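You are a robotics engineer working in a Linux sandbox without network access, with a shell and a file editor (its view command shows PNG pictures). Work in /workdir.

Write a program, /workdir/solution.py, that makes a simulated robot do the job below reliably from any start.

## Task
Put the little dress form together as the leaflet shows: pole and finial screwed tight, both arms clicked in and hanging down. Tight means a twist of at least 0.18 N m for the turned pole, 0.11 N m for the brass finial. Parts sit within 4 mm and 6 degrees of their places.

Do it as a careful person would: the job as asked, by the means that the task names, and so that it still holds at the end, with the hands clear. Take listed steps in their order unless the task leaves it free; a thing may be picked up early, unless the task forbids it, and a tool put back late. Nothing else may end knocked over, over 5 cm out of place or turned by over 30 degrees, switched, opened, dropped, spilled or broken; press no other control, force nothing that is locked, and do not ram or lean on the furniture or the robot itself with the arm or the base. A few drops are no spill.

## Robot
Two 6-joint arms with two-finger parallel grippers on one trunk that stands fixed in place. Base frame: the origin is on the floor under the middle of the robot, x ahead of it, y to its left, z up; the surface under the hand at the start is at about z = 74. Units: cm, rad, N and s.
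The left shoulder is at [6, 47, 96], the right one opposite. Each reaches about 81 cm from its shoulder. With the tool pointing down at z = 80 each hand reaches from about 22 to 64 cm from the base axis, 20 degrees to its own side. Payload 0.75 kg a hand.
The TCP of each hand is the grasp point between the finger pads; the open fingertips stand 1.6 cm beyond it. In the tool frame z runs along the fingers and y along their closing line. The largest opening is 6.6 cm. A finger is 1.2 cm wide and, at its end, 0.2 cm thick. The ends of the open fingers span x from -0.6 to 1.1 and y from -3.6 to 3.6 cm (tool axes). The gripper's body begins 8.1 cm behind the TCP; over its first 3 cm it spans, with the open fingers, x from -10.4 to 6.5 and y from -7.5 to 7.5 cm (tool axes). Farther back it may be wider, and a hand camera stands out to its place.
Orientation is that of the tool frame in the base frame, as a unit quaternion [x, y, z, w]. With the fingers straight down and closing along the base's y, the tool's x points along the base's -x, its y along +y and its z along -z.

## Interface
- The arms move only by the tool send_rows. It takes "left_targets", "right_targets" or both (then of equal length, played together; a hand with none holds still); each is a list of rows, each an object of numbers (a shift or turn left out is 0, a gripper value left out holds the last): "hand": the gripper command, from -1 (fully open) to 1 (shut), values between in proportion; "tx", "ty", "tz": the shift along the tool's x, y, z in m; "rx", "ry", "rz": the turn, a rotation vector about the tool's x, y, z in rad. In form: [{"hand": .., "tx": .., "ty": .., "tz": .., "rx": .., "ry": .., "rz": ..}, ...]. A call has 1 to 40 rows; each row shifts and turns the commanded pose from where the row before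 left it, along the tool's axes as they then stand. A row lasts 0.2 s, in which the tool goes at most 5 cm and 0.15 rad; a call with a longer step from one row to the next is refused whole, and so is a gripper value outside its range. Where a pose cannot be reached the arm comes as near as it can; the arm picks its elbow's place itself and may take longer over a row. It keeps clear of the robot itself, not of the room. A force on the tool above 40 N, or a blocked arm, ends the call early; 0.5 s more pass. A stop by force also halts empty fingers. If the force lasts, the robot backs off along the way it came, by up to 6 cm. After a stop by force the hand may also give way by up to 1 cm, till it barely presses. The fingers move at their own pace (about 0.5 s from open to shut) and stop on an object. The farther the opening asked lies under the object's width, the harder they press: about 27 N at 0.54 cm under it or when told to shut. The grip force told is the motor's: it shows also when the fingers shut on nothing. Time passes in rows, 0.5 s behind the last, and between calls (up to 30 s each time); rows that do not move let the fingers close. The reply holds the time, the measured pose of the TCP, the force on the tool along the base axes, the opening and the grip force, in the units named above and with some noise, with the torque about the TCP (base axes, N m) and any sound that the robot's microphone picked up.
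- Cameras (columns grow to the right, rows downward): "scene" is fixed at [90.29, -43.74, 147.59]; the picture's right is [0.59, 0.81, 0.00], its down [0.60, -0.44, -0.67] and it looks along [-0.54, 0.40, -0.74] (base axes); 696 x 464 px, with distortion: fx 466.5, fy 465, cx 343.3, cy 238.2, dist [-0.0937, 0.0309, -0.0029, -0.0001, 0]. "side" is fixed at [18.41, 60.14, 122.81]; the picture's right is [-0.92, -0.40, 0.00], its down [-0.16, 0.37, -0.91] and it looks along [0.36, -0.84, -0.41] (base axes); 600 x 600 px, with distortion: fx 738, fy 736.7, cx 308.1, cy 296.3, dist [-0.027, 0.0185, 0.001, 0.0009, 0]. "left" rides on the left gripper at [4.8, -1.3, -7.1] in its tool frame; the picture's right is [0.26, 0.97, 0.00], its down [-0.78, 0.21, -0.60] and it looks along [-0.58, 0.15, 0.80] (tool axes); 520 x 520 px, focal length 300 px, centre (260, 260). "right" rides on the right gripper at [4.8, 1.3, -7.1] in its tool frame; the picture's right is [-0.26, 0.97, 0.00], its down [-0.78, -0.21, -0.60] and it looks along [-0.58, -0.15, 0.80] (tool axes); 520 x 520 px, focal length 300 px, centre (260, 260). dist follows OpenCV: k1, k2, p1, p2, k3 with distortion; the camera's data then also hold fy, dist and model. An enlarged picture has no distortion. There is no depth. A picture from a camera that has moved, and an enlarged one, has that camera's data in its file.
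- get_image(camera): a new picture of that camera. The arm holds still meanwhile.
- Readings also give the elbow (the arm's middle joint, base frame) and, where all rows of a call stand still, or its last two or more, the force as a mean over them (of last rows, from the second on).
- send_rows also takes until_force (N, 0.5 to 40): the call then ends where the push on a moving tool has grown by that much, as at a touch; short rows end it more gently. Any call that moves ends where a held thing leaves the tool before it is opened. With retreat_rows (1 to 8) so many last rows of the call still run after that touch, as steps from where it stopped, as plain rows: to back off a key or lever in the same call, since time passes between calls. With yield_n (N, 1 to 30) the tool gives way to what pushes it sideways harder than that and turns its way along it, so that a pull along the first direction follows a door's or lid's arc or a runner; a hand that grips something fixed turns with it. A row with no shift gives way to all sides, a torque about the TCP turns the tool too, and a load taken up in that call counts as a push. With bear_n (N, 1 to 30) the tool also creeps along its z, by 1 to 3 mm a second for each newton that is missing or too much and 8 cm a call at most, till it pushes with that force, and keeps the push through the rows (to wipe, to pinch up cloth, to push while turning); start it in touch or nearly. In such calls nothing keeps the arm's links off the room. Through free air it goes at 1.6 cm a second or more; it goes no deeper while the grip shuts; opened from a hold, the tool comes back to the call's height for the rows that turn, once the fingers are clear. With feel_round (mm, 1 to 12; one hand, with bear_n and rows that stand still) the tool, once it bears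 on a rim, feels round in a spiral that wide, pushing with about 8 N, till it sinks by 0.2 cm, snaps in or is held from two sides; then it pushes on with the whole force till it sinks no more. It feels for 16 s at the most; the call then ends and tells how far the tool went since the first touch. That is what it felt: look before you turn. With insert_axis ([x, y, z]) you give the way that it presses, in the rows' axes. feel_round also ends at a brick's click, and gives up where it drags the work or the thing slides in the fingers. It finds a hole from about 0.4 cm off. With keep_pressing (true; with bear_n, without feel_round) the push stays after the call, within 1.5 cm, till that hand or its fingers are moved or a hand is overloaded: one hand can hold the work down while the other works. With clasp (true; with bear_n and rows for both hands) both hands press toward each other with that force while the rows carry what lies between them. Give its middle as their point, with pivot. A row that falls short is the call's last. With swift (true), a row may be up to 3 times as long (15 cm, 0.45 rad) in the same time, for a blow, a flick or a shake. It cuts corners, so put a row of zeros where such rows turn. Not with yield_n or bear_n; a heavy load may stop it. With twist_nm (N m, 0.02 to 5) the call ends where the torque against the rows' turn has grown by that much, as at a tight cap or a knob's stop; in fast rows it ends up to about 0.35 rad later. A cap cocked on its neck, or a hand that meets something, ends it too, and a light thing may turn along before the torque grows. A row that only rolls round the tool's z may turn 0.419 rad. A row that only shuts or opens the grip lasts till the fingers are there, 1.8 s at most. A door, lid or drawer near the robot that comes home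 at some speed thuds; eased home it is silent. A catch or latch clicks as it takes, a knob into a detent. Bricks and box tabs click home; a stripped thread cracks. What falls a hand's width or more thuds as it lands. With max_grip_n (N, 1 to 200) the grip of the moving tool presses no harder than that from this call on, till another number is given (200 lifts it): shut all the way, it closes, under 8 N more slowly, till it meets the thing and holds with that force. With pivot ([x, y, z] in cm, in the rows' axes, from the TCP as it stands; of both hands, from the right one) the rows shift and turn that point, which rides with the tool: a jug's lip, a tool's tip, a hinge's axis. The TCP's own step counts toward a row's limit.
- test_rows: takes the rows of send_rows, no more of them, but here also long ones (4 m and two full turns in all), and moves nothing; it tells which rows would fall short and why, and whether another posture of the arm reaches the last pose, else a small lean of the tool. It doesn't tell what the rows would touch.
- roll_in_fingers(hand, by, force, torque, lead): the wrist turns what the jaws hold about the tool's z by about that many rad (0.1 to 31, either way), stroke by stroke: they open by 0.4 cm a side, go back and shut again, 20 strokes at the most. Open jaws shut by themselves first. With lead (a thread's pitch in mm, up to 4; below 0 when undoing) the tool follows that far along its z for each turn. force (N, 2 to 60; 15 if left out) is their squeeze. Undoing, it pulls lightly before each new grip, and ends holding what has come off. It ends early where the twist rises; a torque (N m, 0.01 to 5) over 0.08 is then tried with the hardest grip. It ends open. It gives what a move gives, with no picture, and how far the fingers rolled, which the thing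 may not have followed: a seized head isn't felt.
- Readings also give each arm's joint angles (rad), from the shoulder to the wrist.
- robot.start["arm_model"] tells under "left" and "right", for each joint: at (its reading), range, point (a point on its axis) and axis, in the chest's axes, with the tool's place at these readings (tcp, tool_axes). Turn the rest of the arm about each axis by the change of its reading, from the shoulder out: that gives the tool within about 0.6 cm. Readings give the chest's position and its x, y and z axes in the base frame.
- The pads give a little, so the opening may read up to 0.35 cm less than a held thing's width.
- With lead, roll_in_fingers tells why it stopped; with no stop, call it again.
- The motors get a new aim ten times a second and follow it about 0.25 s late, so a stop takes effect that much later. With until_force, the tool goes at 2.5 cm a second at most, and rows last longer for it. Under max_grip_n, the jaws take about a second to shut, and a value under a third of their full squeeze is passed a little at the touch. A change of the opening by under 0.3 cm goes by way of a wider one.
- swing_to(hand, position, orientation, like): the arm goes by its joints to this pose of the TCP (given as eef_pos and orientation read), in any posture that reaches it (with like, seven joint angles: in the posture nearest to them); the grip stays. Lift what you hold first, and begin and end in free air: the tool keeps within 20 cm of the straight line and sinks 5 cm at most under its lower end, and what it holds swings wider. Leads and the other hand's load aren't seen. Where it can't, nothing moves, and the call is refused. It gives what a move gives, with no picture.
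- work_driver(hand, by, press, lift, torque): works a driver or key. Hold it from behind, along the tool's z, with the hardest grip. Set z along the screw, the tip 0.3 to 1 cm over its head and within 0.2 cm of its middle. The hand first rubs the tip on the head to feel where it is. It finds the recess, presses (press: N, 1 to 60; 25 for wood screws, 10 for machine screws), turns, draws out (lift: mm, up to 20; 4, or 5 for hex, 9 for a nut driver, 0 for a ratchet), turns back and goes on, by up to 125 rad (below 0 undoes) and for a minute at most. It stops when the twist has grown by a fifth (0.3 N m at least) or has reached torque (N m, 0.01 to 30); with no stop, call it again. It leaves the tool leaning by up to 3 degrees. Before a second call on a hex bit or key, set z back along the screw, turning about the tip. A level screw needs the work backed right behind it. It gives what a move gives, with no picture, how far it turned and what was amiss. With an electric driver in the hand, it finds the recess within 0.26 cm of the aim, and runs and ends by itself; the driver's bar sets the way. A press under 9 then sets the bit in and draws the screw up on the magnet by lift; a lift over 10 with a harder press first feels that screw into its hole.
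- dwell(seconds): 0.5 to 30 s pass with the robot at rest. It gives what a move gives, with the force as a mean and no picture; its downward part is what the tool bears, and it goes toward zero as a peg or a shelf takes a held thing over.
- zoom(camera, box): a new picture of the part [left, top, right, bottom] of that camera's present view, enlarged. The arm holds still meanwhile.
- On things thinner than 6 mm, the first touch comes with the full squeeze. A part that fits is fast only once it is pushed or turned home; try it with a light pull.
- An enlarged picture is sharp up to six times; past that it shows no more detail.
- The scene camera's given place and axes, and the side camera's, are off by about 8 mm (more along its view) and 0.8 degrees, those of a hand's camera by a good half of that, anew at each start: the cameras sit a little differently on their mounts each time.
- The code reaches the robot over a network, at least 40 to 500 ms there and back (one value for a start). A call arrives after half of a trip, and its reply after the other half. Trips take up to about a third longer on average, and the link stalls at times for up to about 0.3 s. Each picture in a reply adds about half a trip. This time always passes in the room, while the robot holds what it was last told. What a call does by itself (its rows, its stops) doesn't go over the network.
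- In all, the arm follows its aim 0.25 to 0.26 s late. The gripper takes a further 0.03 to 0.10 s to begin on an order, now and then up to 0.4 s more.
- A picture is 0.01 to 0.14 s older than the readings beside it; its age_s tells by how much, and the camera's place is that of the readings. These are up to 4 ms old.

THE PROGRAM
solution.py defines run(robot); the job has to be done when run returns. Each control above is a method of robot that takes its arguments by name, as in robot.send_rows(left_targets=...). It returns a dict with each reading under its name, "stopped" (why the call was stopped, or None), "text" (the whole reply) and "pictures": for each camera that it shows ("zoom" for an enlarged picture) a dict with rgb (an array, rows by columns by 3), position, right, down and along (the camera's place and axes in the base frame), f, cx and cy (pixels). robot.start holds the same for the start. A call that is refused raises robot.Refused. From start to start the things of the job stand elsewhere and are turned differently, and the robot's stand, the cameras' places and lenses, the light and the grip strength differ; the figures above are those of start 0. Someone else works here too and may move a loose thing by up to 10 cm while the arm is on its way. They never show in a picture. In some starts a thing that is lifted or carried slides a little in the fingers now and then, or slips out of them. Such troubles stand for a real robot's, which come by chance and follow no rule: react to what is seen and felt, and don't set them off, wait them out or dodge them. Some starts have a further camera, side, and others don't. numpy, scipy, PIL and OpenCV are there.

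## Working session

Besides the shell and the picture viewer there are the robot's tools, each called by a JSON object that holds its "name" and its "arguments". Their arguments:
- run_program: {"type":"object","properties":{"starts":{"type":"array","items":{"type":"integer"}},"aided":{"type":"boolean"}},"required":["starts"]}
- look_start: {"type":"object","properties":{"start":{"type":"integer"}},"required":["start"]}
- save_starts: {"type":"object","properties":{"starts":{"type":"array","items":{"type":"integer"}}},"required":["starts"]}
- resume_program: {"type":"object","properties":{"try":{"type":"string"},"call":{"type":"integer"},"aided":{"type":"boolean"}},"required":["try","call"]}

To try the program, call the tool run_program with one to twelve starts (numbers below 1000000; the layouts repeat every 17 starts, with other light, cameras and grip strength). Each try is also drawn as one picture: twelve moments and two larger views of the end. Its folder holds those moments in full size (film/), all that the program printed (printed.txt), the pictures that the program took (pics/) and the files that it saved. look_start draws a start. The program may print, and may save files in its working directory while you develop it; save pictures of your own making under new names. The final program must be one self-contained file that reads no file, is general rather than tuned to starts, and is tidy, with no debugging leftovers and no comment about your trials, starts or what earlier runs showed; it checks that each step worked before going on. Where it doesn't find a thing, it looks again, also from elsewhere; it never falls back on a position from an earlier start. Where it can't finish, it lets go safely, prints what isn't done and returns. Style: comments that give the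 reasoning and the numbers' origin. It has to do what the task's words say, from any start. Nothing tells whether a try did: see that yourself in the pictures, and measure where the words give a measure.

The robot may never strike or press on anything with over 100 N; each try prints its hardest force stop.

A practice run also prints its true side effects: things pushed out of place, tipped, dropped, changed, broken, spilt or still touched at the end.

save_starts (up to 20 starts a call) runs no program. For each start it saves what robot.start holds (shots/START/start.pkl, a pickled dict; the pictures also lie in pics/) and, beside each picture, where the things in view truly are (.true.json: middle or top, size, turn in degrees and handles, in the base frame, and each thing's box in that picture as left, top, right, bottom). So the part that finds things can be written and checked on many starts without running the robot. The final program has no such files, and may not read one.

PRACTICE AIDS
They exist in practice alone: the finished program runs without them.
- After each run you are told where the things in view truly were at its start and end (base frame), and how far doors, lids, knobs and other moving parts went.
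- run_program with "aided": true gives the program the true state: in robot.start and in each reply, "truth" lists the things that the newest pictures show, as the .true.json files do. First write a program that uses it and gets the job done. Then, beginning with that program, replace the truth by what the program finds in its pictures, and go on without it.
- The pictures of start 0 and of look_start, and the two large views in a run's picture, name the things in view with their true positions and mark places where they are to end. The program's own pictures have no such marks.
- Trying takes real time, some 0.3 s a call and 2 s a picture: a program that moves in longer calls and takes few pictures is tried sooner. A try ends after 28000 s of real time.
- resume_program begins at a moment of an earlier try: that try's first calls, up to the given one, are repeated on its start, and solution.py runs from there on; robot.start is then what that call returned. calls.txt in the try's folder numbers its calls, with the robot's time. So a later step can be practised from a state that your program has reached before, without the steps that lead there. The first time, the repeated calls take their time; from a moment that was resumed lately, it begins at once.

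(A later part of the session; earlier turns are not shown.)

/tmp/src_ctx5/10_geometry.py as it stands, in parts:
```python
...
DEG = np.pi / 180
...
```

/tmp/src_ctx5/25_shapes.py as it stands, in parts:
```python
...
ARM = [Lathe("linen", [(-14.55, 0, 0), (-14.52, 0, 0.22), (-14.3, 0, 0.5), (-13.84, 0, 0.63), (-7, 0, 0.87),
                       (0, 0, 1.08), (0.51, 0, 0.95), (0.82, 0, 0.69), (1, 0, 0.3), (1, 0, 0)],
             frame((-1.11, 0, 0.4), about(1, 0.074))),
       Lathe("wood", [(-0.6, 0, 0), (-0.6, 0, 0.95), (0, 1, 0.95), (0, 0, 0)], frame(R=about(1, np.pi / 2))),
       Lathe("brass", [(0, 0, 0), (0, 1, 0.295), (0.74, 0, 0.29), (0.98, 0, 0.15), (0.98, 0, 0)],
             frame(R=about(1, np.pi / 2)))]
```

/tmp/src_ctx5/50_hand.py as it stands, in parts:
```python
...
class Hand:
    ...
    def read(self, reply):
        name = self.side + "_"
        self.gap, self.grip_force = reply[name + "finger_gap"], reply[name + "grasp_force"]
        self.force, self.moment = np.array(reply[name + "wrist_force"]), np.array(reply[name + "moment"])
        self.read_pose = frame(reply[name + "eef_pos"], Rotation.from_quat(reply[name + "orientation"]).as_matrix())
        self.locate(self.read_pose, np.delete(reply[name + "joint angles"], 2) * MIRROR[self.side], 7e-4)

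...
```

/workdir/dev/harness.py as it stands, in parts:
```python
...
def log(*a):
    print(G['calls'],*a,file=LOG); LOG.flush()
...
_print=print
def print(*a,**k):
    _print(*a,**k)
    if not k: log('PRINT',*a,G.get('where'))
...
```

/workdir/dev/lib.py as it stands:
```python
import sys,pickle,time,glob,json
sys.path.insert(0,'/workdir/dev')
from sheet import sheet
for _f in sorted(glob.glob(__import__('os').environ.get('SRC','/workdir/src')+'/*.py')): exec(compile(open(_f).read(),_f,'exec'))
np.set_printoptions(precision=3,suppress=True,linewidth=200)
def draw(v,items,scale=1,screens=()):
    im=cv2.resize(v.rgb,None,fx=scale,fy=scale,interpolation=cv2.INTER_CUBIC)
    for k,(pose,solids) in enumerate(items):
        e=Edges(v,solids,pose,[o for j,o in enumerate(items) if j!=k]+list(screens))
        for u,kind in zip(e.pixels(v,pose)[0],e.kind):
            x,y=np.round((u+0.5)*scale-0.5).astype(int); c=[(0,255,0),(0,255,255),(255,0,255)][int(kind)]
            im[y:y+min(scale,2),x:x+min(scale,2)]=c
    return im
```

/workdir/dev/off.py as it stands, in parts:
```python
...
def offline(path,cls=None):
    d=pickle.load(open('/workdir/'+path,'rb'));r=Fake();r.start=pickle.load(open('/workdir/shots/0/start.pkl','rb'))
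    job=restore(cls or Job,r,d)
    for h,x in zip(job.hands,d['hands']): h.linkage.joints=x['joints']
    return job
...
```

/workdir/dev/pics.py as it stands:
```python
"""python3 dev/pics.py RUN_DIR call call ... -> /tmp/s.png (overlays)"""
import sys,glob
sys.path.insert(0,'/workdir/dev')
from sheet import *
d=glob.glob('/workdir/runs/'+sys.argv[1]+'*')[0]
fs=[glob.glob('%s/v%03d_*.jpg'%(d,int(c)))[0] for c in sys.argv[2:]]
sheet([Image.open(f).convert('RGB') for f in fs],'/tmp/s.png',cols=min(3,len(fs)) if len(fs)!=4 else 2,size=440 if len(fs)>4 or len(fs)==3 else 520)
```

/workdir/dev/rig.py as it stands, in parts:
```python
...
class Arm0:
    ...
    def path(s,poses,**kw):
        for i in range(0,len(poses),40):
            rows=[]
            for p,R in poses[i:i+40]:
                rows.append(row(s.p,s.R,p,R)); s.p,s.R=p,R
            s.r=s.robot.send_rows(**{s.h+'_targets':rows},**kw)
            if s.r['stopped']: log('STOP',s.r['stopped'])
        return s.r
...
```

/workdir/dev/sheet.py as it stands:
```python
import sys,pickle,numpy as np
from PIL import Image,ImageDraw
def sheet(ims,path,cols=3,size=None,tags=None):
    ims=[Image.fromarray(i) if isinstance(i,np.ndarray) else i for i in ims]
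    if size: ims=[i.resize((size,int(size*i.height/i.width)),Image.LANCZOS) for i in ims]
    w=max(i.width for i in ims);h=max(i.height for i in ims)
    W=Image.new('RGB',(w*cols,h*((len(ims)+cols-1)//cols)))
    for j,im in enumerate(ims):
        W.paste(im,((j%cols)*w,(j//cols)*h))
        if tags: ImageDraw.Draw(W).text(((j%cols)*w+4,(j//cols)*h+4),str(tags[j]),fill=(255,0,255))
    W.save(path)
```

View /tmp/s.png

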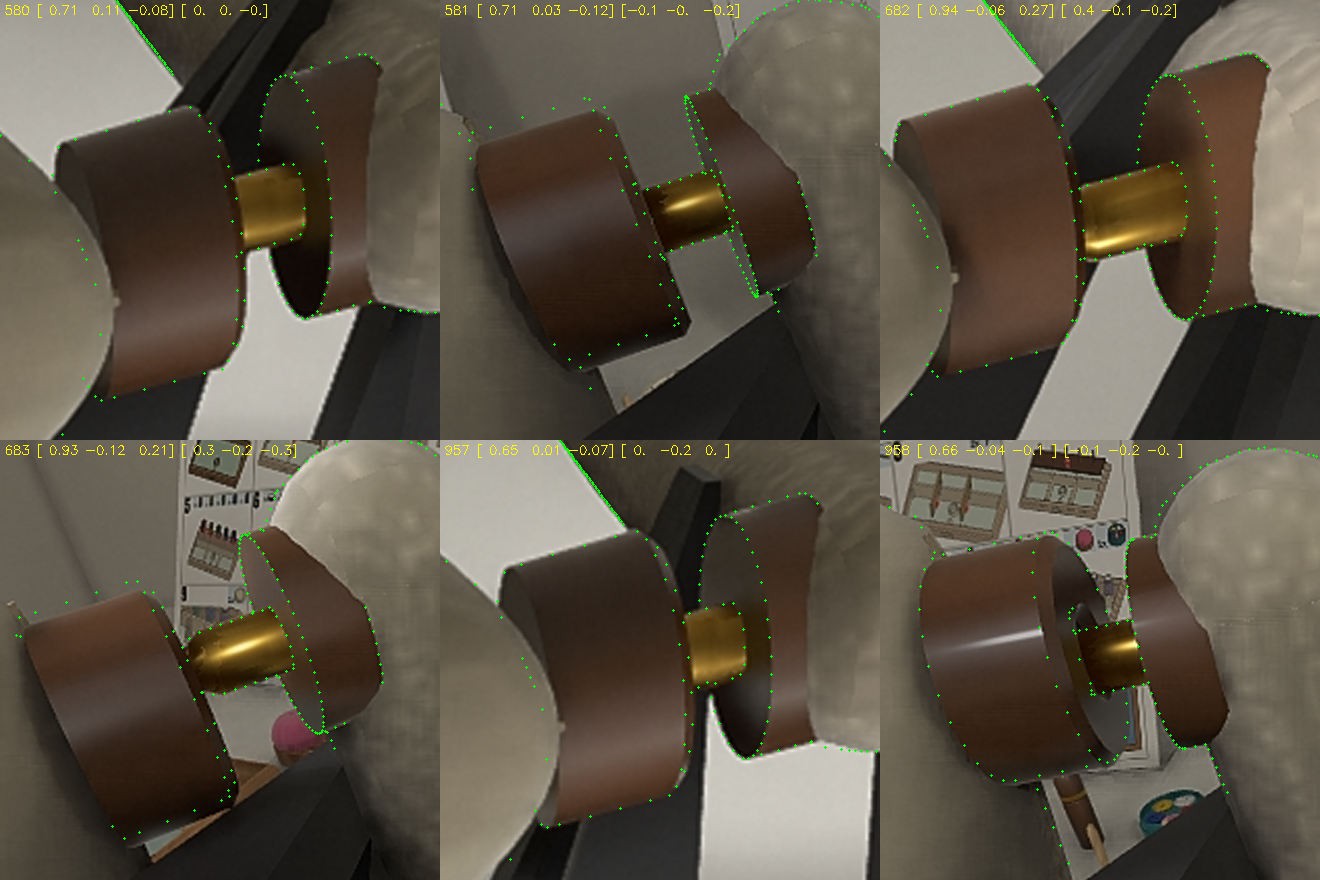

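```bash
cd /workdir && cat > /tmp/plugs.py <<'EOF'
import sys,glob,re
for d in sys.argv[1:]:
  for f in sorted(glob.glob('/workdir/runs/%s*/log.txt'%d)):
    L=open(f).read().split('\n');print(f.split('/')[-2]);on=False;out=''
    for i,l in enumerate(L):
        if '>> take padded arm' in l: 
            if out: print('  ',out)
            on=True;out=l.split()[0]+' '+l.split('padded arm')[1].split('->')[1].replace(' ','')+' ';g=False
        if not on: continue
        if ' grip1' in l and l.split()[1]=='r' and float(l.split()[-1])>10:
            out+='gap %s z %s | '%(l.split()[-2],l.split()[5]);nx=[x for x in L[i+1:i+5] if '_right' in x or '_left' in x];out+=(nx[0].split(' ',3)[3] if nx else '')[:45]+' | '
        if ' r follow' in l and ' q ' in l and float(l.split()[5])>92 and float(l.split()[5])<102: out+='q'+l.split(' q ')[1]+' '
        if 'standing_out' in l: out+='%s:%s/%s '%(l.split()[0],l.split()[5],l.split()[7])
        if '>> press' in l: out+='P '
        if 'heard' in l: out+='%s!%s '%(l.split()[0],l.split()[4])
        if 'PRINT' in l or '== STEP' in l or '>> put_down' in l: on=False;print('  ',out,l[:90] if 'PRINT' in l else '');out=''
EOF
python3 /tmp/plugs.py 036 038 039
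```

```text
036_start34
   508 [37.9.100.] gap 1.77 z 75.98 | arm 0.87/0/0.4, arm 0.96/3/0.6 d[0.06 0.11 0. | q[ 1.37  0.85  1.22 -1.66  1.47 -1.12] 540:0.49/0.07 542!snap P 545:0.03/0.00  
   561 [32.16.100.] gap 1.77 z 75.96 | SPIN -0.2, arm 0.88/5/0.6 d[ 0.18  0.07 -0.17 | q[ 1.2   0.67  1.57 -0.13 -0.61 -2.93]  582 PRINT Step 8, the second padded arm: the right arm does not reach there. ['add_arms', 
   622 [33.11.100.] gap 1.77 z 75.92 | SPIN -0.2, arm 0.94/2/0.6 d[-0.01  0.03 -0.16 | q[0.79 0.91 1.1  1.6  1.55 1.25] 650:0.49/0.04 652!snap P 655:0.01/0.01  
036_start36
   645 [37.10.100.] gap 1.76 z 75.89 | arm 0.95/0/0.2, arm 0.93/1/0.9 | q[ 1.39  0.85  1.22 -1.66  1.4  -1.2 ] 676:0.72/0.07 678!snap P 681:0.06/0.00  
   696 [32.12.100.] gap 1.76 z 75.99 | SPIN -0.2, arm 0.95/2/0.9 | q[0.88 0.74 1.39 1.77 1.25 0.98] 730:0.53/0.08 P 733!snap 736:0.02/0.01  
036_start38
   550 [40.12.100.] gap 1.55 z 75.75 | arm 0.85/7/0.2 d[-0.19 -0.02  0.02], arm 0.90 | q[ 1.27  0.8   1.33 -1.92  1.18 -1.06] q[ 1.32  1.21  0.48 -1.61  1.54 -1.55]  567 PRINT Step 8, the first padded arm: the right arm does not reach there. ['f', 'add_arm
   603 [40.12.100.] gap 1.78 z 75.87 | arm 0.97/1/0.9 | q[ 1.26  0.79  1.33 -1.92  1.17 -1.06] 634:0.57/0.06 P 638!snap 641:0.05/0.00  
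   654 [34.14.100.] gap 1.59 z 75.81 | SPIN -0.2, arm 0.94/4/0.8 d[ 0.04 -0.02  0.46 | q[0.87 0.85 1.18 1.69 1.34 1.11]  673 PRINT Step 8, the second padded arm: the right arm does not reach there. ['add_arms', 
   709 [34.14.100.] gap 1.55 z 75.83 | SPIN -0.4, arm 0.94/14/0.8 d[-0.02 -0.1   0.6 | q[0.86 0.87 1.16 1.7  1.35 1.11]  723 PRINT Step 8, the second padded arm: the right arm does not reach there. ['add_arms', 
   760 [34.14.100.] gap 1.78 z 75.79 | SPIN -0.2, arm 0.93/1/0.9 d[ 0.02  0.04 -0.21 | q[0.86 0.87 1.16 1.69 1.34 1.12] 790:0.56/0.07 P 793!snap 796:0.01/0.00  
036_start39
   55 [52.-6.75.] gap 1.66 z 76.16 | foot 1.00/1/0.2, arm 0.93/0/0.2, arm 0.90/0/0 |  
   586 [29.11.100.] gap 1.76 z 75.94 | SPIN -0.2, arm 0.85/2/0.6 d[-0.02 -0.02 -0.11 | q[0.86 0.77 1.34 1.62 1.46 1.13] 620:0.54/0.04 622!snap P 625:0.02/0.00  
   640 [37.13.100.] gap 1.76 z 75.90 | arm 0.97/2/0.5 d[-0.15  0.06  0.18] | q[ 0.77  0.84  1.06 -0.42  0.21 -2.45] q[ 0.9   0.79  1.44 -0.54 -0.96 -2.75]  658 PRINT Step 8, the second padded arm: the right arm does not reach there. ['add_arms', 
   699 [33.10.100.] gap 1.76 z 75.82 | SPIN 0.2, arm 0.98/2/0.5 d[ 0.03  0.1  -0.11] | q[ 1.46  0.77  1.35 -1.63  1.43 -1.04] 729:0.52/0.04 P 732!snap 735:0.04/0.00  
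036_start43
   505 [40.1.75.] gap 1.67 z 75.98 | torso 0.89/0/0.1, arm 0.92/1/0.5 d[0.02 0.03  |  
   560 [33.-9.97.]  562 PRINT Step 5, the torso: the padded arm has turned. ['lay_arms_ready', 'arrange', 'tur
   575 [41.-8.75.] gap 1.65 z 75.76 | arm 0.87/2/0.6 d[ 0.01 -0.11  0.03], torso 0. |  
038_start43
   744 [50.-5.75.]  
   785 [37.5.100.] 820:0.51/0.14 P 824!snap 827:0.07/0.01  
039_start52
   549 [36.9.100.] gap 1.57 z 75.84 | SPIN 0.2, arm 0.95/6/0.8 d[-0.02  0.07  0.46] | q[ 1.38  0.85  1.22 -1.7   1.42 -1.13] 581:0.70/0.12 P  590 PRINT Step 8, the first padded arm: send_rows was refused: row 1 steps farther than a 
   629 [36.9.100.] gap 1.57 z 75.73 | SPIN 0.2, arm 0.95/8/0.9 d[0.08 0.03 0.69] | q[ 1.16  0.74  1.42 -2.35  0.82 -0.7 ] 668:1.09/0.22 683:0.93/0.24 698:0.97/0.13 713:1.02/0.27 728:0.98/0.21 743:1.00/0.23  743 PRINT Step 8, the first padded arm: the padded arm does not click in. ['finish', 'work
   780 [36.10.100.] gap 1.58 z 75.76 | SPIN 0.2, arm 0.95/5/0.8 d[0.06 0.02 0.39] | q[ 1.39  0.86  1.18 -1.7   1.41 -1.16] 812:0.95/0.09 827:0.89/0.09 842:0.88/0.13 857:0.95/0.08 872:0.97/0.14 887:0.94/0.02  887 PRINT Step 8, the first padded arm: the padded arm does not click in. ['finish', 'work
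   927 [36.10.100.] gap 1.78 z 75.83 | arm 0.99/0/0.9 | q[ 1.35  0.68  1.52 -1.91  1.18 -0.95] 958:0.66/0.11 P 961!snap 964:0.05/0.01  
   979 [30.12.100.] gap 1.78 z 75.82 | arm 0.95/1/0.9 | q[0.92 0.72 1.43 1.74 1.26 1.  ] 1012:0.40/0.04 1014!snap P 1017:0.02/0.00  
039_start54
   571 [35.8.100.] gap 1.6 z 75.83 | arm 0.94/1/0.1, SPIN 0.2, arm 0.92/4/0.5 d[-0 |  592 PRINT Step 8, the first padded arm: swing_to was refused: it found no way there; nothi
   627 [36.8.100.] gap 1.56 z 75.90 | SPIN 0.4, arm 0.91/7/0.5 d[ 0.06 -0.    0.46] | q[0.8  0.23 1.75 0.65 0.22 0.63] q[ 1.14  0.71  1.53  0.67 -0.86  2.47] 668:0.89/0.07 683:0.94/0.27 698:0.88/0.20 713:0.87/0.17 728:0.94/0.11 743:0.89/0.21  743 PRINT Step 8, the first padded arm: the padded arm does not click in. ['finish', 'work
039_start57
   70 [63.-18.75.] gap 1.66 z 75.81 | arm 0.89/0/0.2, SPIN 0.2, arm 0.90/1/0.5 d[-0 |  
   686 [38.10.100.] gap 1.74 z 75.89 | arm 0.93/0/0.3, arm 0.90/2/0.4 d[-0.06 -0.03  |  705 PRINT Step 8, the first padded arm: swing_to was refused: it found no way there; nothi
   744 [36.9.100.] gap 1.81 z 75.79 | arm 0.94/0/0.3, SPIN -0.2, arm 0.95/1/0.5 d[  | q[ 1.34  0.69  1.56 -1.99  1.17 -0.91]  763 PRINT Step 8, the first padded arm: the right arm does not reach there. ['add_arms', '
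039_start58
   571 [41.13.100.] gap 1.56 z 75.87 | SPIN 0.2, arm 0.87/5/0.5 d[-0.14  0.05  0.53] | q[ 1.09  0.86  1.2  -2.28  0.69 -0.79] 610:0.71/0.13 P 633:0.69/0.10 P 656:0.73/0.14 P 679:0.98/0.36 694:0.77/0.19 709:0.86/0.24  709 PRINT Step 8, the first padded arm: the padded arm does not click in. ['finish', 'work
   746 [41.13.100.] gap 1.77 z 75.85 | SPIN 0.2, arm 0.96/2/0.6 d[ 0.09 -0.01 -0.15] | q[ 1.19  0.76  1.37 -2.08  0.89 -0.88] 778:0.79/0.26 793:0.81/0.30 808:0.82/0.23 823:0.76/0.02 838:0.70/0.21 P  851 PRINT Step 8, the first padded arm: send_rows was refused: row 1 steps farther than a 
   880 [32.-19.75.] gap 1.46 z 76.22 | arm 0.90/1/0.7, arm 0.90/4/0.4 d[ 0.31 -0.11  |  
   919 [40.13.100.] gap 1.79 z 75.85 | arm 0.97/2/0.6 d[0.12 0.07 0.09] | q[ 1.27  0.8   1.3  -1.85  1.08 -1.03] 950:0.69/0.07 P 953!snap 956:0.04/0.00  
   970 [34.16.100.] gap 1.6 z 75.75 | SPIN -0.2, arm 0.93/4/0.5 d[-0.1  -0.04  0.4  | q[1.09 0.83 1.24 2.31 0.73 0.77] 1011:0.59/0.13 P 1034:0.65/0.06 P 1057:0.70/0.07 P 1080:0.61/0.04 P 1104:0.55/0.06 P 1111!snap 1123:0.07/0.04  
039_start62
   76 [38.-2.75.]  
   712 [37.10.100.] gap 1.8 z 75.93 | SPIN 0.2, arm 0.95/1/0.8 d[-0.03  0.06 -0.11] | q[ 1.2   0.71  1.64 -2.28  1.19 -0.65] 747:0.51/0.06 P 750!snap 753:0.06/0.01  
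   770 [31.11.100.] gap 1.8 z 75.86 | arm 0.90/1/0.9 d[ 0.1   0.1  -0.01] | q[0.88 0.68 1.51 1.86 1.26 0.95] 804:0.50/0.10 806!snap P 809:0.02/0.01  
```

```bash
cd /workdir && cat > /tmp/grips.py <<'EOF'
exec(open('/workdir/dev/off.py').read())
def log(*a): pass
for f in sorted(glob.glob('/workdir/runs/03[69]_*/log.txt')):
    run=f.split('/')[-2];L=open(f).read().split('\n');on=False
    calls=sorted(int(os.path.basename(x)[:-4]) for x in glob.glob('/workdir/runs/%s/st/*.pkl'%run))
    for l in L:
        if '>> take padded arm' in l: on=True
        if on and ' grip1' in l and l.split()[1]=='r' and float(l.split()[-1])>10:
            on=False;c=int(l.split()[0]);gap=float(l.split()[-2]);out=''
            for k in [x for x in calls if x>c][:3]:
                d=pickle.load(open('/workdir/runs/%s/st/%d.pkl'%(run,k),'rb'))
                job=offline('runs/%s/st/%d.pkl'%(run,k));a=job.right.held
                if a is None: continue
                T=a.local@ARM[0].pose;o,ax=T[:3,3],T[:3,2];s=-o[0]/ax[0];p=o+s*ax
                peg=a.local[:3,0]
                out+=' | along %.2f y %.2f z %.2f swivel %.1f pegz %.1f'%(s,p[1],p[2],np.arcsin(ax[2])/DEG,np.arcsin(peg[2])/DEG)
            _print(run[4:],c,'%.2f'%gap,'%.0f'%float(l.split()[-1]),'%+.0f'%peg[1],out)
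EOF
OMP_NUM_THREADS=1 python3 /tmp/grips.py | sort -k3 -n
```

```text
start58 892 1.46 33 -1  | along -6.16 y 0.13 z 1.32 swivel -0.3 pegz -41.2 | along -6.13 y -0.05 z 1.33 swivel -0.4 pegz -30.9
start38 560 1.55 32 -1  | along -3.04 y -0.00 z 0.83 swivel -0.1 pegz 0.3 | along -3.05 y -0.08 z 0.61 swivel -1.5 pegz -17.0 | along -3.13 y -0.08 z 0.58 swivel -2.0 pegz -22.5
start38 718 1.55 31 +1  | along -3.13 y 0.00 z 0.92 swivel -0.2 pegz 0.6 | along -3.13 y 0.01 z 0.52 swivel -1.3 pegz -30.5 | along -3.25 y -0.04 z 0.47 swivel -3.0 pegz -28.2
start54 637 1.56 28 -1  | along -3.08 y -0.00 z 0.97 swivel -0.0 pegz 0.0 | along -3.10 y -0.05 z 0.60 swivel -0.1 pegz -25.5 | along -3.10 y -0.05 z 0.60 swivel -0.1 pegz -25.5
start58 583 1.56 33 -1  | along -3.05 y -0.00 z 0.95 swivel -0.2 pegz -0.3 | along -2.94 y -0.10 z 0.71 swivel -0.5 pegz -25.1 | along -2.94 y -0.10 z 0.71 swivel -0.5 pegz -25.1
start52 560 1.57 32 -1  | along -3.01 y -0.00 z 0.87 swivel -0.0 pegz 0.9 | along -2.99 y -0.05 z 0.61 swivel -1.2 pegz -16.1 | along -2.86 y -0.08 z 0.35 swivel -1.8 pegz -19.7
start52 640 1.57 33 -1  | along -3.00 y 0.00 z 0.82 swivel 0.0 pegz 0.2 | along -3.00 y -0.12 z 0.48 swivel -0.7 pegz -26.1 | along -3.00 y -0.12 z 0.48 swivel -0.7 pegz -26.1
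start52 791 1.58 33 -1  | along -2.90 y -0.00 z 0.83 swivel 0.1 pegz 0.7 | along -2.90 y -0.08 z 0.59 swivel -0.7 pegz -15.6 | along -2.95 y -0.13 z 0.41 swivel -1.3 pegz -24.0
start38 665 1.59 31 +1  | along -2.83 y -0.00 z 0.86 swivel 0.2 pegz 0.1 | along -2.88 y 0.03 z 0.64 swivel -0.7 pegz -20.5 | along -2.67 y 0.04 z 0.42 swivel -0.6 pegz -20.0
start54 583 1.60 28 -1  | along -3.18 y 0.00 z 0.93 swivel -0.4 pegz 0.1 | along -3.14 y -0.08 z 0.67 swivel -0.5 pegz -17.4 | along -3.14 y -0.08 z 0.67 swivel -0.5 pegz -17.4
start58 982 1.60 33 +1  | along -2.97 y 0.00 z 0.83 swivel 0.2 pegz -0.6 | along -2.89 y 0.02 z 0.59 swivel 0.2 pegz -18.9 | along -2.89 y 0.02 z 0.59 swivel 0.2 pegz -18.9
start43 586 1.65 24 -1  | along -6.26 y 0.00 z 0.81 swivel -0.7 pegz -0.4 | along -6.20 y 0.03 z 0.68 swivel -0.1 pegz 2.2
start39 65 1.66 33 -1  | along -5.87 y -0.00 z 1.30 swivel 10.0 pegz 0.4 | along -5.94 y -0.03 z 1.21 swivel 10.4 pegz 0.9
start57 81 1.66 20 -1  | along -5.97 y -0.00 z 0.97 swivel 9.9 pegz 1.4 | along -6.01 y 0.06 z 0.79 swivel 11.0 pegz 3.1
start43 514 1.67 24 +1  | along -5.91 y 0.00 z 1.10 swivel 20.0 pegz 1.8 | along -5.98 y 0.04 z 0.93 swivel 20.7 pegz -1.1
start57 700 1.74 21 -1  | along -2.78 y -0.00 z 1.04 swivel 10.5 pegz 1.0 | along -2.72 y 0.00 z 1.00 swivel 10.8 pegz 16.6
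start36 655 1.76 33 -1  | along -2.84 y -0.00 z 0.95 swivel 0.3 pegz 0.2 | along -2.88 y -0.05 z 0.92 swivel -0.2 pegz 0.6 | along -2.74 y -0.05 z 0.84 swivel -0.3 pegz -1.2
start36 707 1.76 33 +1  | along -3.11 y 0.00 z 1.05 swivel -0.4 pegz 0.6 | along -3.08 y -0.05 z 0.95 swivel -0.9 pegz -0.6 | along -3.05 y -0.01 z 0.96 swivel -0.7 pegz -3.6
start39 597 1.76 33 +1  | along -2.94 y 0.00 z 1.01 swivel -0.1 pegz 2.3 | along -2.92 y -0.02 z 0.96 swivel -1.6 pegz 3.1 | along -2.92 y -0.02 z 0.96 swivel -1.6 pegz 3.1
start39 650 1.76 34 -1  | along -3.01 y 0.00 z 0.99 swivel 10.2 pegz 1.2 | along -2.88 y 0.01 z 0.92 swivel 10.2 pegz -4.4 | along -2.88 y 0.01 z 0.92 swivel 10.2 pegz -4.4
start39 709 1.76 34 -1  | along -3.11 y -0.00 z 0.89 swivel -0.2 pegz 2.2 | along -3.04 y 0.03 z 0.80 swivel 0.2 pegz 0.5 | along -2.92 y -0.00 z 0.79 swivel -0.6 pegz -2.5
start34 518 1.77 33 -1  | along -2.95 y -0.00 z 1.04 swivel 0.0 pegz -0.0 | along -3.04 y -0.04 z 0.95 swivel -0.4 pegz -2.3 | along -2.94 y -0.04 z 0.85 swivel -1.1 pegz -5.1
start34 572 1.77 33 +1  | along -2.89 y -0.00 z 1.02 swivel 0.4 pegz -0.1 | along -3.04 y -0.07 z 1.02 swivel -1.7 pegz 2.5 | along -2.86 y -0.03 z 0.60 swivel -0.7 pegz 8.0
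start34 630 1.77 33 +1  | along -2.99 y 0.00 z 0.98 swivel 0.1 pegz 3.8 | along -2.99 y -0.04 z 0.95 swivel -0.2 pegz 3.0 | along -3.01 y -0.01 z 0.75 swivel 0.7 pegz 1.6
start58 757 1.77 33 -1  | along -3.03 y -0.00 z 0.93 swivel -0.1 pegz 0.1 | along -2.99 y -0.06 z 0.89 swivel 0.4 pegz -3.7 | along -3.17 y -0.08 z 0.60 swivel -1.3 pegz 3.9
start38 613 1.78 31 -1  | along -2.94 y 0.00 z 0.93 swivel 0.0 pegz 0.0 | along -2.91 y -0.07 z 0.89 swivel -0.3 pegz -0.2 | along -2.81 y -0.05 z 0.84 swivel -0.6 pegz -2.8
start38 770 1.78 31 +1  | along -2.94 y -0.00 z 0.86 swivel 0.2 pegz -0.0 | along -2.93 y 0.02 z 0.83 swivel 0.2 pegz 0.8 | along -2.88 y -0.00 z 0.65 swivel 1.0 pegz 2.3
start52 937 1.78 33 -1  | along -3.00 y 0.00 z 0.89 swivel -0.1 pegz 0.5 | along -2.99 y -0.04 z 0.84 swivel -0.3 pegz 0.5 | along -2.92 y -0.01 z 0.74 swivel -0.1 pegz -1.7
start52 990 1.78 33 +1  | along -2.85 y -0.00 z 0.87 swivel 0.2 pegz -0.6 | along -2.92 y -0.00 z 0.86 swivel -0.3 pegz -0.5 | along -2.78 y 0.02 z 0.85 swivel -0.3 pegz -2.3
start58 929 1.79 33 -1  | along -3.02 y -0.00 z 0.91 swivel 0.2 pegz 3.0 | along -2.92 y -0.06 z 0.84 swivel 0.4 pegz 1.3 | along -2.87 y -0.05 z 0.86 swivel -0.1 pegz -1.9
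start62 725 1.80 20 -1  | along -2.97 y 0.00 z 1.05 swivel 10.3 pegz -0.8 | along -2.94 y -0.01 z 0.97 swivel 10.3 pegz -2.6 | along -2.77 y -0.04 z 0.75 swivel 9.8 pegz -5.0
start62 782 1.80 20 +1  | along -3.21 y -0.00 z 0.93 swivel -0.5 pegz 0.1 | along -3.08 y -0.04 z 0.90 swivel -0.3 pegz 2.1 | along -2.96 y -0.04 z 0.84 swivel -0.4 pegz -2.3
start57 755 1.81 20 -1  | along -2.87 y -0.00 z 0.86 swivel -0.0 pegz 2.3 | along -2.88 y 0.04 z 0.80 swivel 1.1 pegz 1.8 | along -2.88 y 0.04 z 0.80 swivel 1.1 pegz 1.8
start62 605 2.66 20 +1 
```

```bash
cd /workdir && awk '$1>=698 && $1<=706' runs/039_start57/log.txt | cut -c1-190; echo; awk '$1>=752 && $1<=766' runs/039_start57/log.txt | cut -c1-190; echo;  awk '$1>=515 && $1<=527' runs/039_start57/log.txt | cut -c1-190; echo; awk '$1>=583 && $1<=593' runs/039_start54/log.txt | cut -c1-190; grep -n "swing" runs/039_start54/calls.txt | head -12 | cut -c1-250
```

```text
698  r feed 54.35 -12.37 76.08 F 1 0 8.8
698      left [-0.22 -0.06 -0.18]
699  r feed 54.35 -12.39 76.08 F 2 1 9.4
699      left [-0.21 -0.04 -0.18]
700  r grip1 54.34 -12.59 75.89 F 0 -2 5.9 gap 1.74 21.0
701  r follow8 54.23 -12.76 77.96 F 6 3 -2.0
702  r follow5 54.19 -12.68 78.81 F -1 -0 -0.7
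703 v703_right f300 arm 0.93/0/0.3, arm 0.90/2/0.4 d[-0.06 -0.03 -0.29]
703 >> present left  
705  r follow48 47.61 -6.95 106.55 F 1 -1 0.1 q [ 0.77  0.19  1.67  0.13  0.22 -0.93]
705 PRINT Step 8, the first padded arm: swing_to was refused: it found no way there; nothing moved. ['f', 'add_arms', 'hang', 'go', 'travel', 'swing', 'call']
705 >> recover
705 >> free_hand right

752  r feed 34.29 -11.26 76.43 F 1 0 1.7
752      left [ 0.12 -0.01  0.  ]
753  r feed 34.28 -11.27 76.03 F 0 0 2.2
753      left [0.13 0.01 0.06]
754  r feed 34.27 -11.25 75.86 F 1 -0 1.9
754      left [ 0.13 -0.01 -0.03]
755  r grip1 34.28 -11.25 75.79 F 2 1 7.5 gap 1.81 20.5
756  r follow7 34.21 -11.43 78.39 F 1 1 -0.5
757 v757_right f362 arm 0.94/0/0.3, SPIN -0.2, arm 0.95/1/0.5 d[ 0.01 -0.02  0.24]
757 >> present left  
759  r follow55 36.76 4.28 97.69 F 0 -2 0.5 q [ 1.34  0.69  1.56 -1.99  1.17 -0.91]
760 v760_left f538 foot 1.00/13/0.2 d[ 0.17 -0.03  0.02], torso 0.96/1/0.5, cap 0.93/0/0.4, finial 0.81/0/0.9, arm 0.52/2/0.9 d[-0.1   0.08 -0.17]
760 v760_left f538 foot 1.00/13/0.2 d[ 0.17 -0.03  0.02], torso 0.96/1/0.5, cap 0.93/0/0.4, finial 0.81/0/0.9, SPIN -0.2, arm 0.71/3/0.9 d[-0.19 -0.21 -0.15], SPIN -0.2, arm 0.71/3/0.9 d[-0.
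761 v761_right f363 torso 0.95/1/0.1, arm 0.74/5/0.4 d[-0.24 -0.11 -0.09], torso 0.95/1/0.1
762 v762_left f448 torso 0.95/1/0.7, foot 1.00/11/0.3 d[ 0.16 -0.02  0.02], cap 0.84/0/0.4, finial 0.77/1/1.0, SPIN -0.2, arm 0.59/2/0.9 d[ 0.15  0.07 -0.76]
762 v762_left f448 torso 0.95/1/0.7, foot 1.00/11/0.3 d[ 0.16 -0.02  0.02], cap 0.84/0/0.4, finial 0.77/1/1.0, SPIN 0.8, arm 0.81/1/0.9 d[-0.31 -0.04 -0.15]
763 v763_right f424 torso 0.93/1/0.1, arm 0.88/1/0.5, torso 0.93/1/0.1
763 >> plug left right 
763 PRINT Step 8, the first padded arm: the right arm does not reach there. ['add_arms', 'hang', 'plug', 'glide', 'line', 'posture']
763 >> recover
763 >> free_hand right
765  r relax1 36.73 4.33 97.71 F -1 -1 -0.4
765 PRINT Step 8, the first padded arm: the right arm cannot set the padded arm down as it holds it. ['finish', 'work', 'recover', 'free_hand', 'put_back', 'deliver']
765 >> recover
765 >> free_hand right

515  r grip1 32.46 7.80 103.14 F -1 -2 0.2 gap 5.11 0.0
516  r follow8 34.03 11.13 103.52 F 0 -3 0.6
517 v517_right f405 torso 0.87/1/0.3, cap 0.88/1/0.6, finial 0.79/1/0.8
518  r feed 34.06 11.74 103.30 F -1 -5 0.5
518      left [ 0.07 -0.07  0.1 ]
519  r feed 34.26 12.33 103.40 F -3 -5 0.7
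519      left [ 0.13 -0.11 -0.01]
520  r feed 34.47 12.63 103.35 F -2 -6 0.8
520      left [ 0.08 -0.1   0.05]
521  r feed 34.61 12.73 103.27 F -2 -5 0.1
521      left [0.04 0.03 0.13]
522  r grip1 34.95 12.77 103.86 F -0 -1 2.7 gap 2.66 20.7
522 >> straddle left brass finial
523  l follow12 35.19 13.86 112.27 F -3 5 -5.3 q [-0.85  0.34  0.89 -0.02  1.91  0.03]
524 v524_left f758 foot 1.01/0/0.2, torso 0.76/4/0.6 d[ 0.08 -0.08  0.13], cap 0.93/2/0.4 d[-0.01  0.1   0.  ], finial 0.88/4/1.0
525  l follow5 35.26 13.81 111.80 F -3 4 -2.8
526  l follow8 35.46 13.62 108.08 F 2 -3 1.4
526 PRINT Step 7, the finial, screwed tight: the left hand has no room to turn. ['run', 'main', 'finish', 'work', 'f', 'screw_finial', 'screw', 'sweep']
526 >> recover
526 >> free_hand left

583  r grip1 47.89 -19.75 75.83 F -3 -1 5.6 gap 1.6 28.3
584  r follow8 47.80 -19.82 78.27 F 2 2 -1.8
585 v585_right f414 arm 0.94/1/0.1, SPIN 0.2, arm 0.92/4/0.5 d[-0.06  0.09  0.41]
585 >> present left  
585 >> regrip left brass finial  
586  l grip1 34.92 12.65 107.88 F 0 1 -0.4 gap 3.4 0.1
587  l roll1 34.91 12.66 107.89 F -1 2 -1.1 Mz 0.01
588 v588_left f570 foot 1.01/0/0.1, torso 0.97/3/0.7 d[-0.02  0.01 -0.08], cap 0.93/1/0.5, finial 0.82/0/1.0
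589  l grip1 34.91 12.66 107.90 F -1 -0 0.4 gap 2.38 15.3
590  l roll3 34.82 12.68 107.90 F -3 4 0.6 Mz -0.03
591 v591_left f629 foot 1.00/0/0.3, torso 0.96/6/0.6 d[-0.05 -0.05 -0.09], cap 0.92/1/0.4, finial 0.75/0/0.6
592  r follow34 55.03 -13.76 91.14 F 2 2 -1.3 q [ 0.58  0.47  1.65  0.4   0.22 -0.81]
592 PRINT Step 8, the first padded arm: swing_to was refused: it found no way there; nothing moved. ['f', 'add_arms', 'hang', 'go', 'travel', 'swing', 'call']
592 >> recover
592 >> free_hand right
467:467 840.9 s swing_to
553:553 994.3 s swing_to
650:650 1162.5 s swing_to
763:763 1289.0 s swing_to
```

```bash
cd /workdir && awk '$1>=395 && $1<=445' runs/039_start62/log.txt | cut -c1-170; grep -h "standing_out neck" runs/039_start62/log.txt | cut -c1-60
```

```text
395  l feed 49.95 27.04 77.14 F 0 -0 1.6
395      left [ 0.01 -0.   -0.04]
396  l feed 50.10 27.00 76.50 F -3 2 1.0
396      left [-0.03  0.01  0.  ]
397  l feed 50.21 26.91 76.27 F -2 1 1.2
397      left [-0.08  0.08 -0.11]
398  l feed 50.36 26.89 76.05 F -0 1 1.9
398      left [-0.19  0.09 -0.14]
399  l feed 50.17 26.97 75.90 F -3 3 1.6
399      left [-0.    0.01  0.01]
400  l grip1 50.15 26.93 75.89 F -2 1 1.2 gap 3.0 19.7
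401  l follow8 49.97 27.01 78.47 F 2 -0 -1.5
402 v402_left f1047 cap 0.97/1/0.8
403  r follow35 33.82 -38.85 110.46 F -1 -0 0.2 q [ 0.28 -0.46  1.91  0.03  1.34 -0.03]
405  l follow44 34.35 13.91 110.17 F 1 -3 0.9 q [-0.88  0.16  1.24  0.04  1.6  -0.1 ]
406 v406_left f553 cap 0.96/0/0.8, torso 0.90/3/0.8 d[ 0.05  0.01 -0.08], arm 0.79/4/0.6 d[-0.12  0.01 -0.04], arm 0.80/0/0.2
407  r follow34 27.97 6.33 109.54 F -0 2 1.5 q [ 1.28  0.22  1.44 -0.51  0.68  0.69]
407 >> aim right    True cpu 0.1
408 v408_right f1248 torso 0.89/0/0.2, cap 0.91/0/0.6
408 >> insert left 
409  l follow5 34.79 14.37 109.81 F -0 2 -1.7
410  l feed 34.82 14.21 109.35 F 4 -4 2.4
411 v411_right f1290 torso 0.90/0/0.2, cap 0.94/1/0.6
412  l feed 34.74 14.25 109.15 F 3 -4 2.3
413  l feed 34.77 14.29 109.03 F 3 -3 1.9
414  l feed 34.76 14.28 108.73 F 3 -4 1.4
415  l feed 34.80 14.30 108.52 F 4 -4 2.0
416  l feed 34.82 14.30 108.25 F 4 -5 3.5
417  l feed 34.83 14.31 108.25 F 3 -4 4.3
418  l feed 34.82 14.34 108.24 F 2 -3 6.5
419 v419_right f1300 torso 0.91/0/0.2, cap 0.95/0/0.6
419 >> standing_out neck cap  1.90 aside 0.05 cpu 0.0
420  l follow6 34.66 14.41 109.99 F -2 2 -2.5
421  l feed 34.81 14.25 109.65 F 1 -2 2.2
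422 v422_right f1300 torso 0.92/0/0.2, cap 0.92/0/0.6
423  l feed 34.81 14.26 109.03 F 1 -3 0.4
424  l feed 34.82 14.27 108.89 F 1 -2 1.6
425  l feed 34.83 14.31 108.61 F 1 -2 1.5
426  l feed 34.85 14.28 108.29 F 1 -2 2.1
427  l feed 34.84 14.30 108.22 F 2 -3 2.2
428  l feed 34.83 14.37 108.26 F 3 -4 5.6
429 v429_right f1311 torso 0.91/0/0.2, cap 0.93/0/0.6
429 >> standing_out neck cap  1.92 aside 0.01 cpu 0.0
430  l follow6 34.72 14.52 109.82 F -3 3 -3.3
431  l feed 34.95 14.31 109.58 F 0 -0 2.3
432 v432_right f1311 torso 0.91/0/0.2, cap 0.93/0/0.6
433  l feed 34.94 14.29 109.05 F 4 -4 3.1
434  l feed 34.93 14.34 108.66 F 4 -5 2.2
435  l feed 34.92 14.30 108.55 F 3 -4 2.2
436  l feed 34.91 14.28 108.27 F 3 -4 2.0
437  l feed 34.87 14.23 108.24 F 4 -4 3.8
438  l feed 34.85 14.21 108.23 F 4 -3 5.0
439  l feed 34.80 14.27 108.23 F 3 -3 6.5
440 v440_right f1311 torso 0.90/0/0.2, cap 0.91/0/0.6
440 >> standing_out neck cap  1.93 aside 0.15 cpu 0.0
441  l follow6 34.66 14.48 109.86 F -3 3 -2.5
442  l feed 34.86 14.27 109.67 F 0 -2 1.5
443 v443_right f1311 torso 0.93/0/0.2, cap 0.89/0/0.6
444  l feed 34.89 14.24 108.94 F -0 0 1.2
445  l feed 34.87 14.31 108.67 F -2 0 0.3
419 >> standing_out neck cap  1.90 aside 0.05 cpu 0.0
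429 >> standing_out neck cap  1.92 aside 0.01 cpu 0.0
440 >> standing_out neck cap  1.93 aside 0.15 cpu 0.0
452 >> standing_out neck cap  1.93 aside 0.05 cpu 0.0
462 >> standing_out neck cap  1.95 aside 0.06 cpu 0.0
473 >> standing_out neck cap  1.94 aside 0.09 cpu 0.0
529 >> standing_out neck cap  1.88 aside 0.16 cpu 0.0
541 >> standing_out neck cap  0.98 aside 0.19 cpu 0.0
545 >> standing_out neck cap  -0.01 aside 0.29 cpu 0.0
549 >> standing_out neck cap  -0.04 aside 0.01 cpu 0.0
```

```bash
cd /workdir && OMP_NUM_THREADS=1 python3 dev/crop.py 039_start62 411 419 429 440 529 545 >/dev/null; cp /tmp/s.png /tmp/s1.png; python3 dev/pics.py 039_start57 703 757 760 761 762 763
```

```text
(no output)
```

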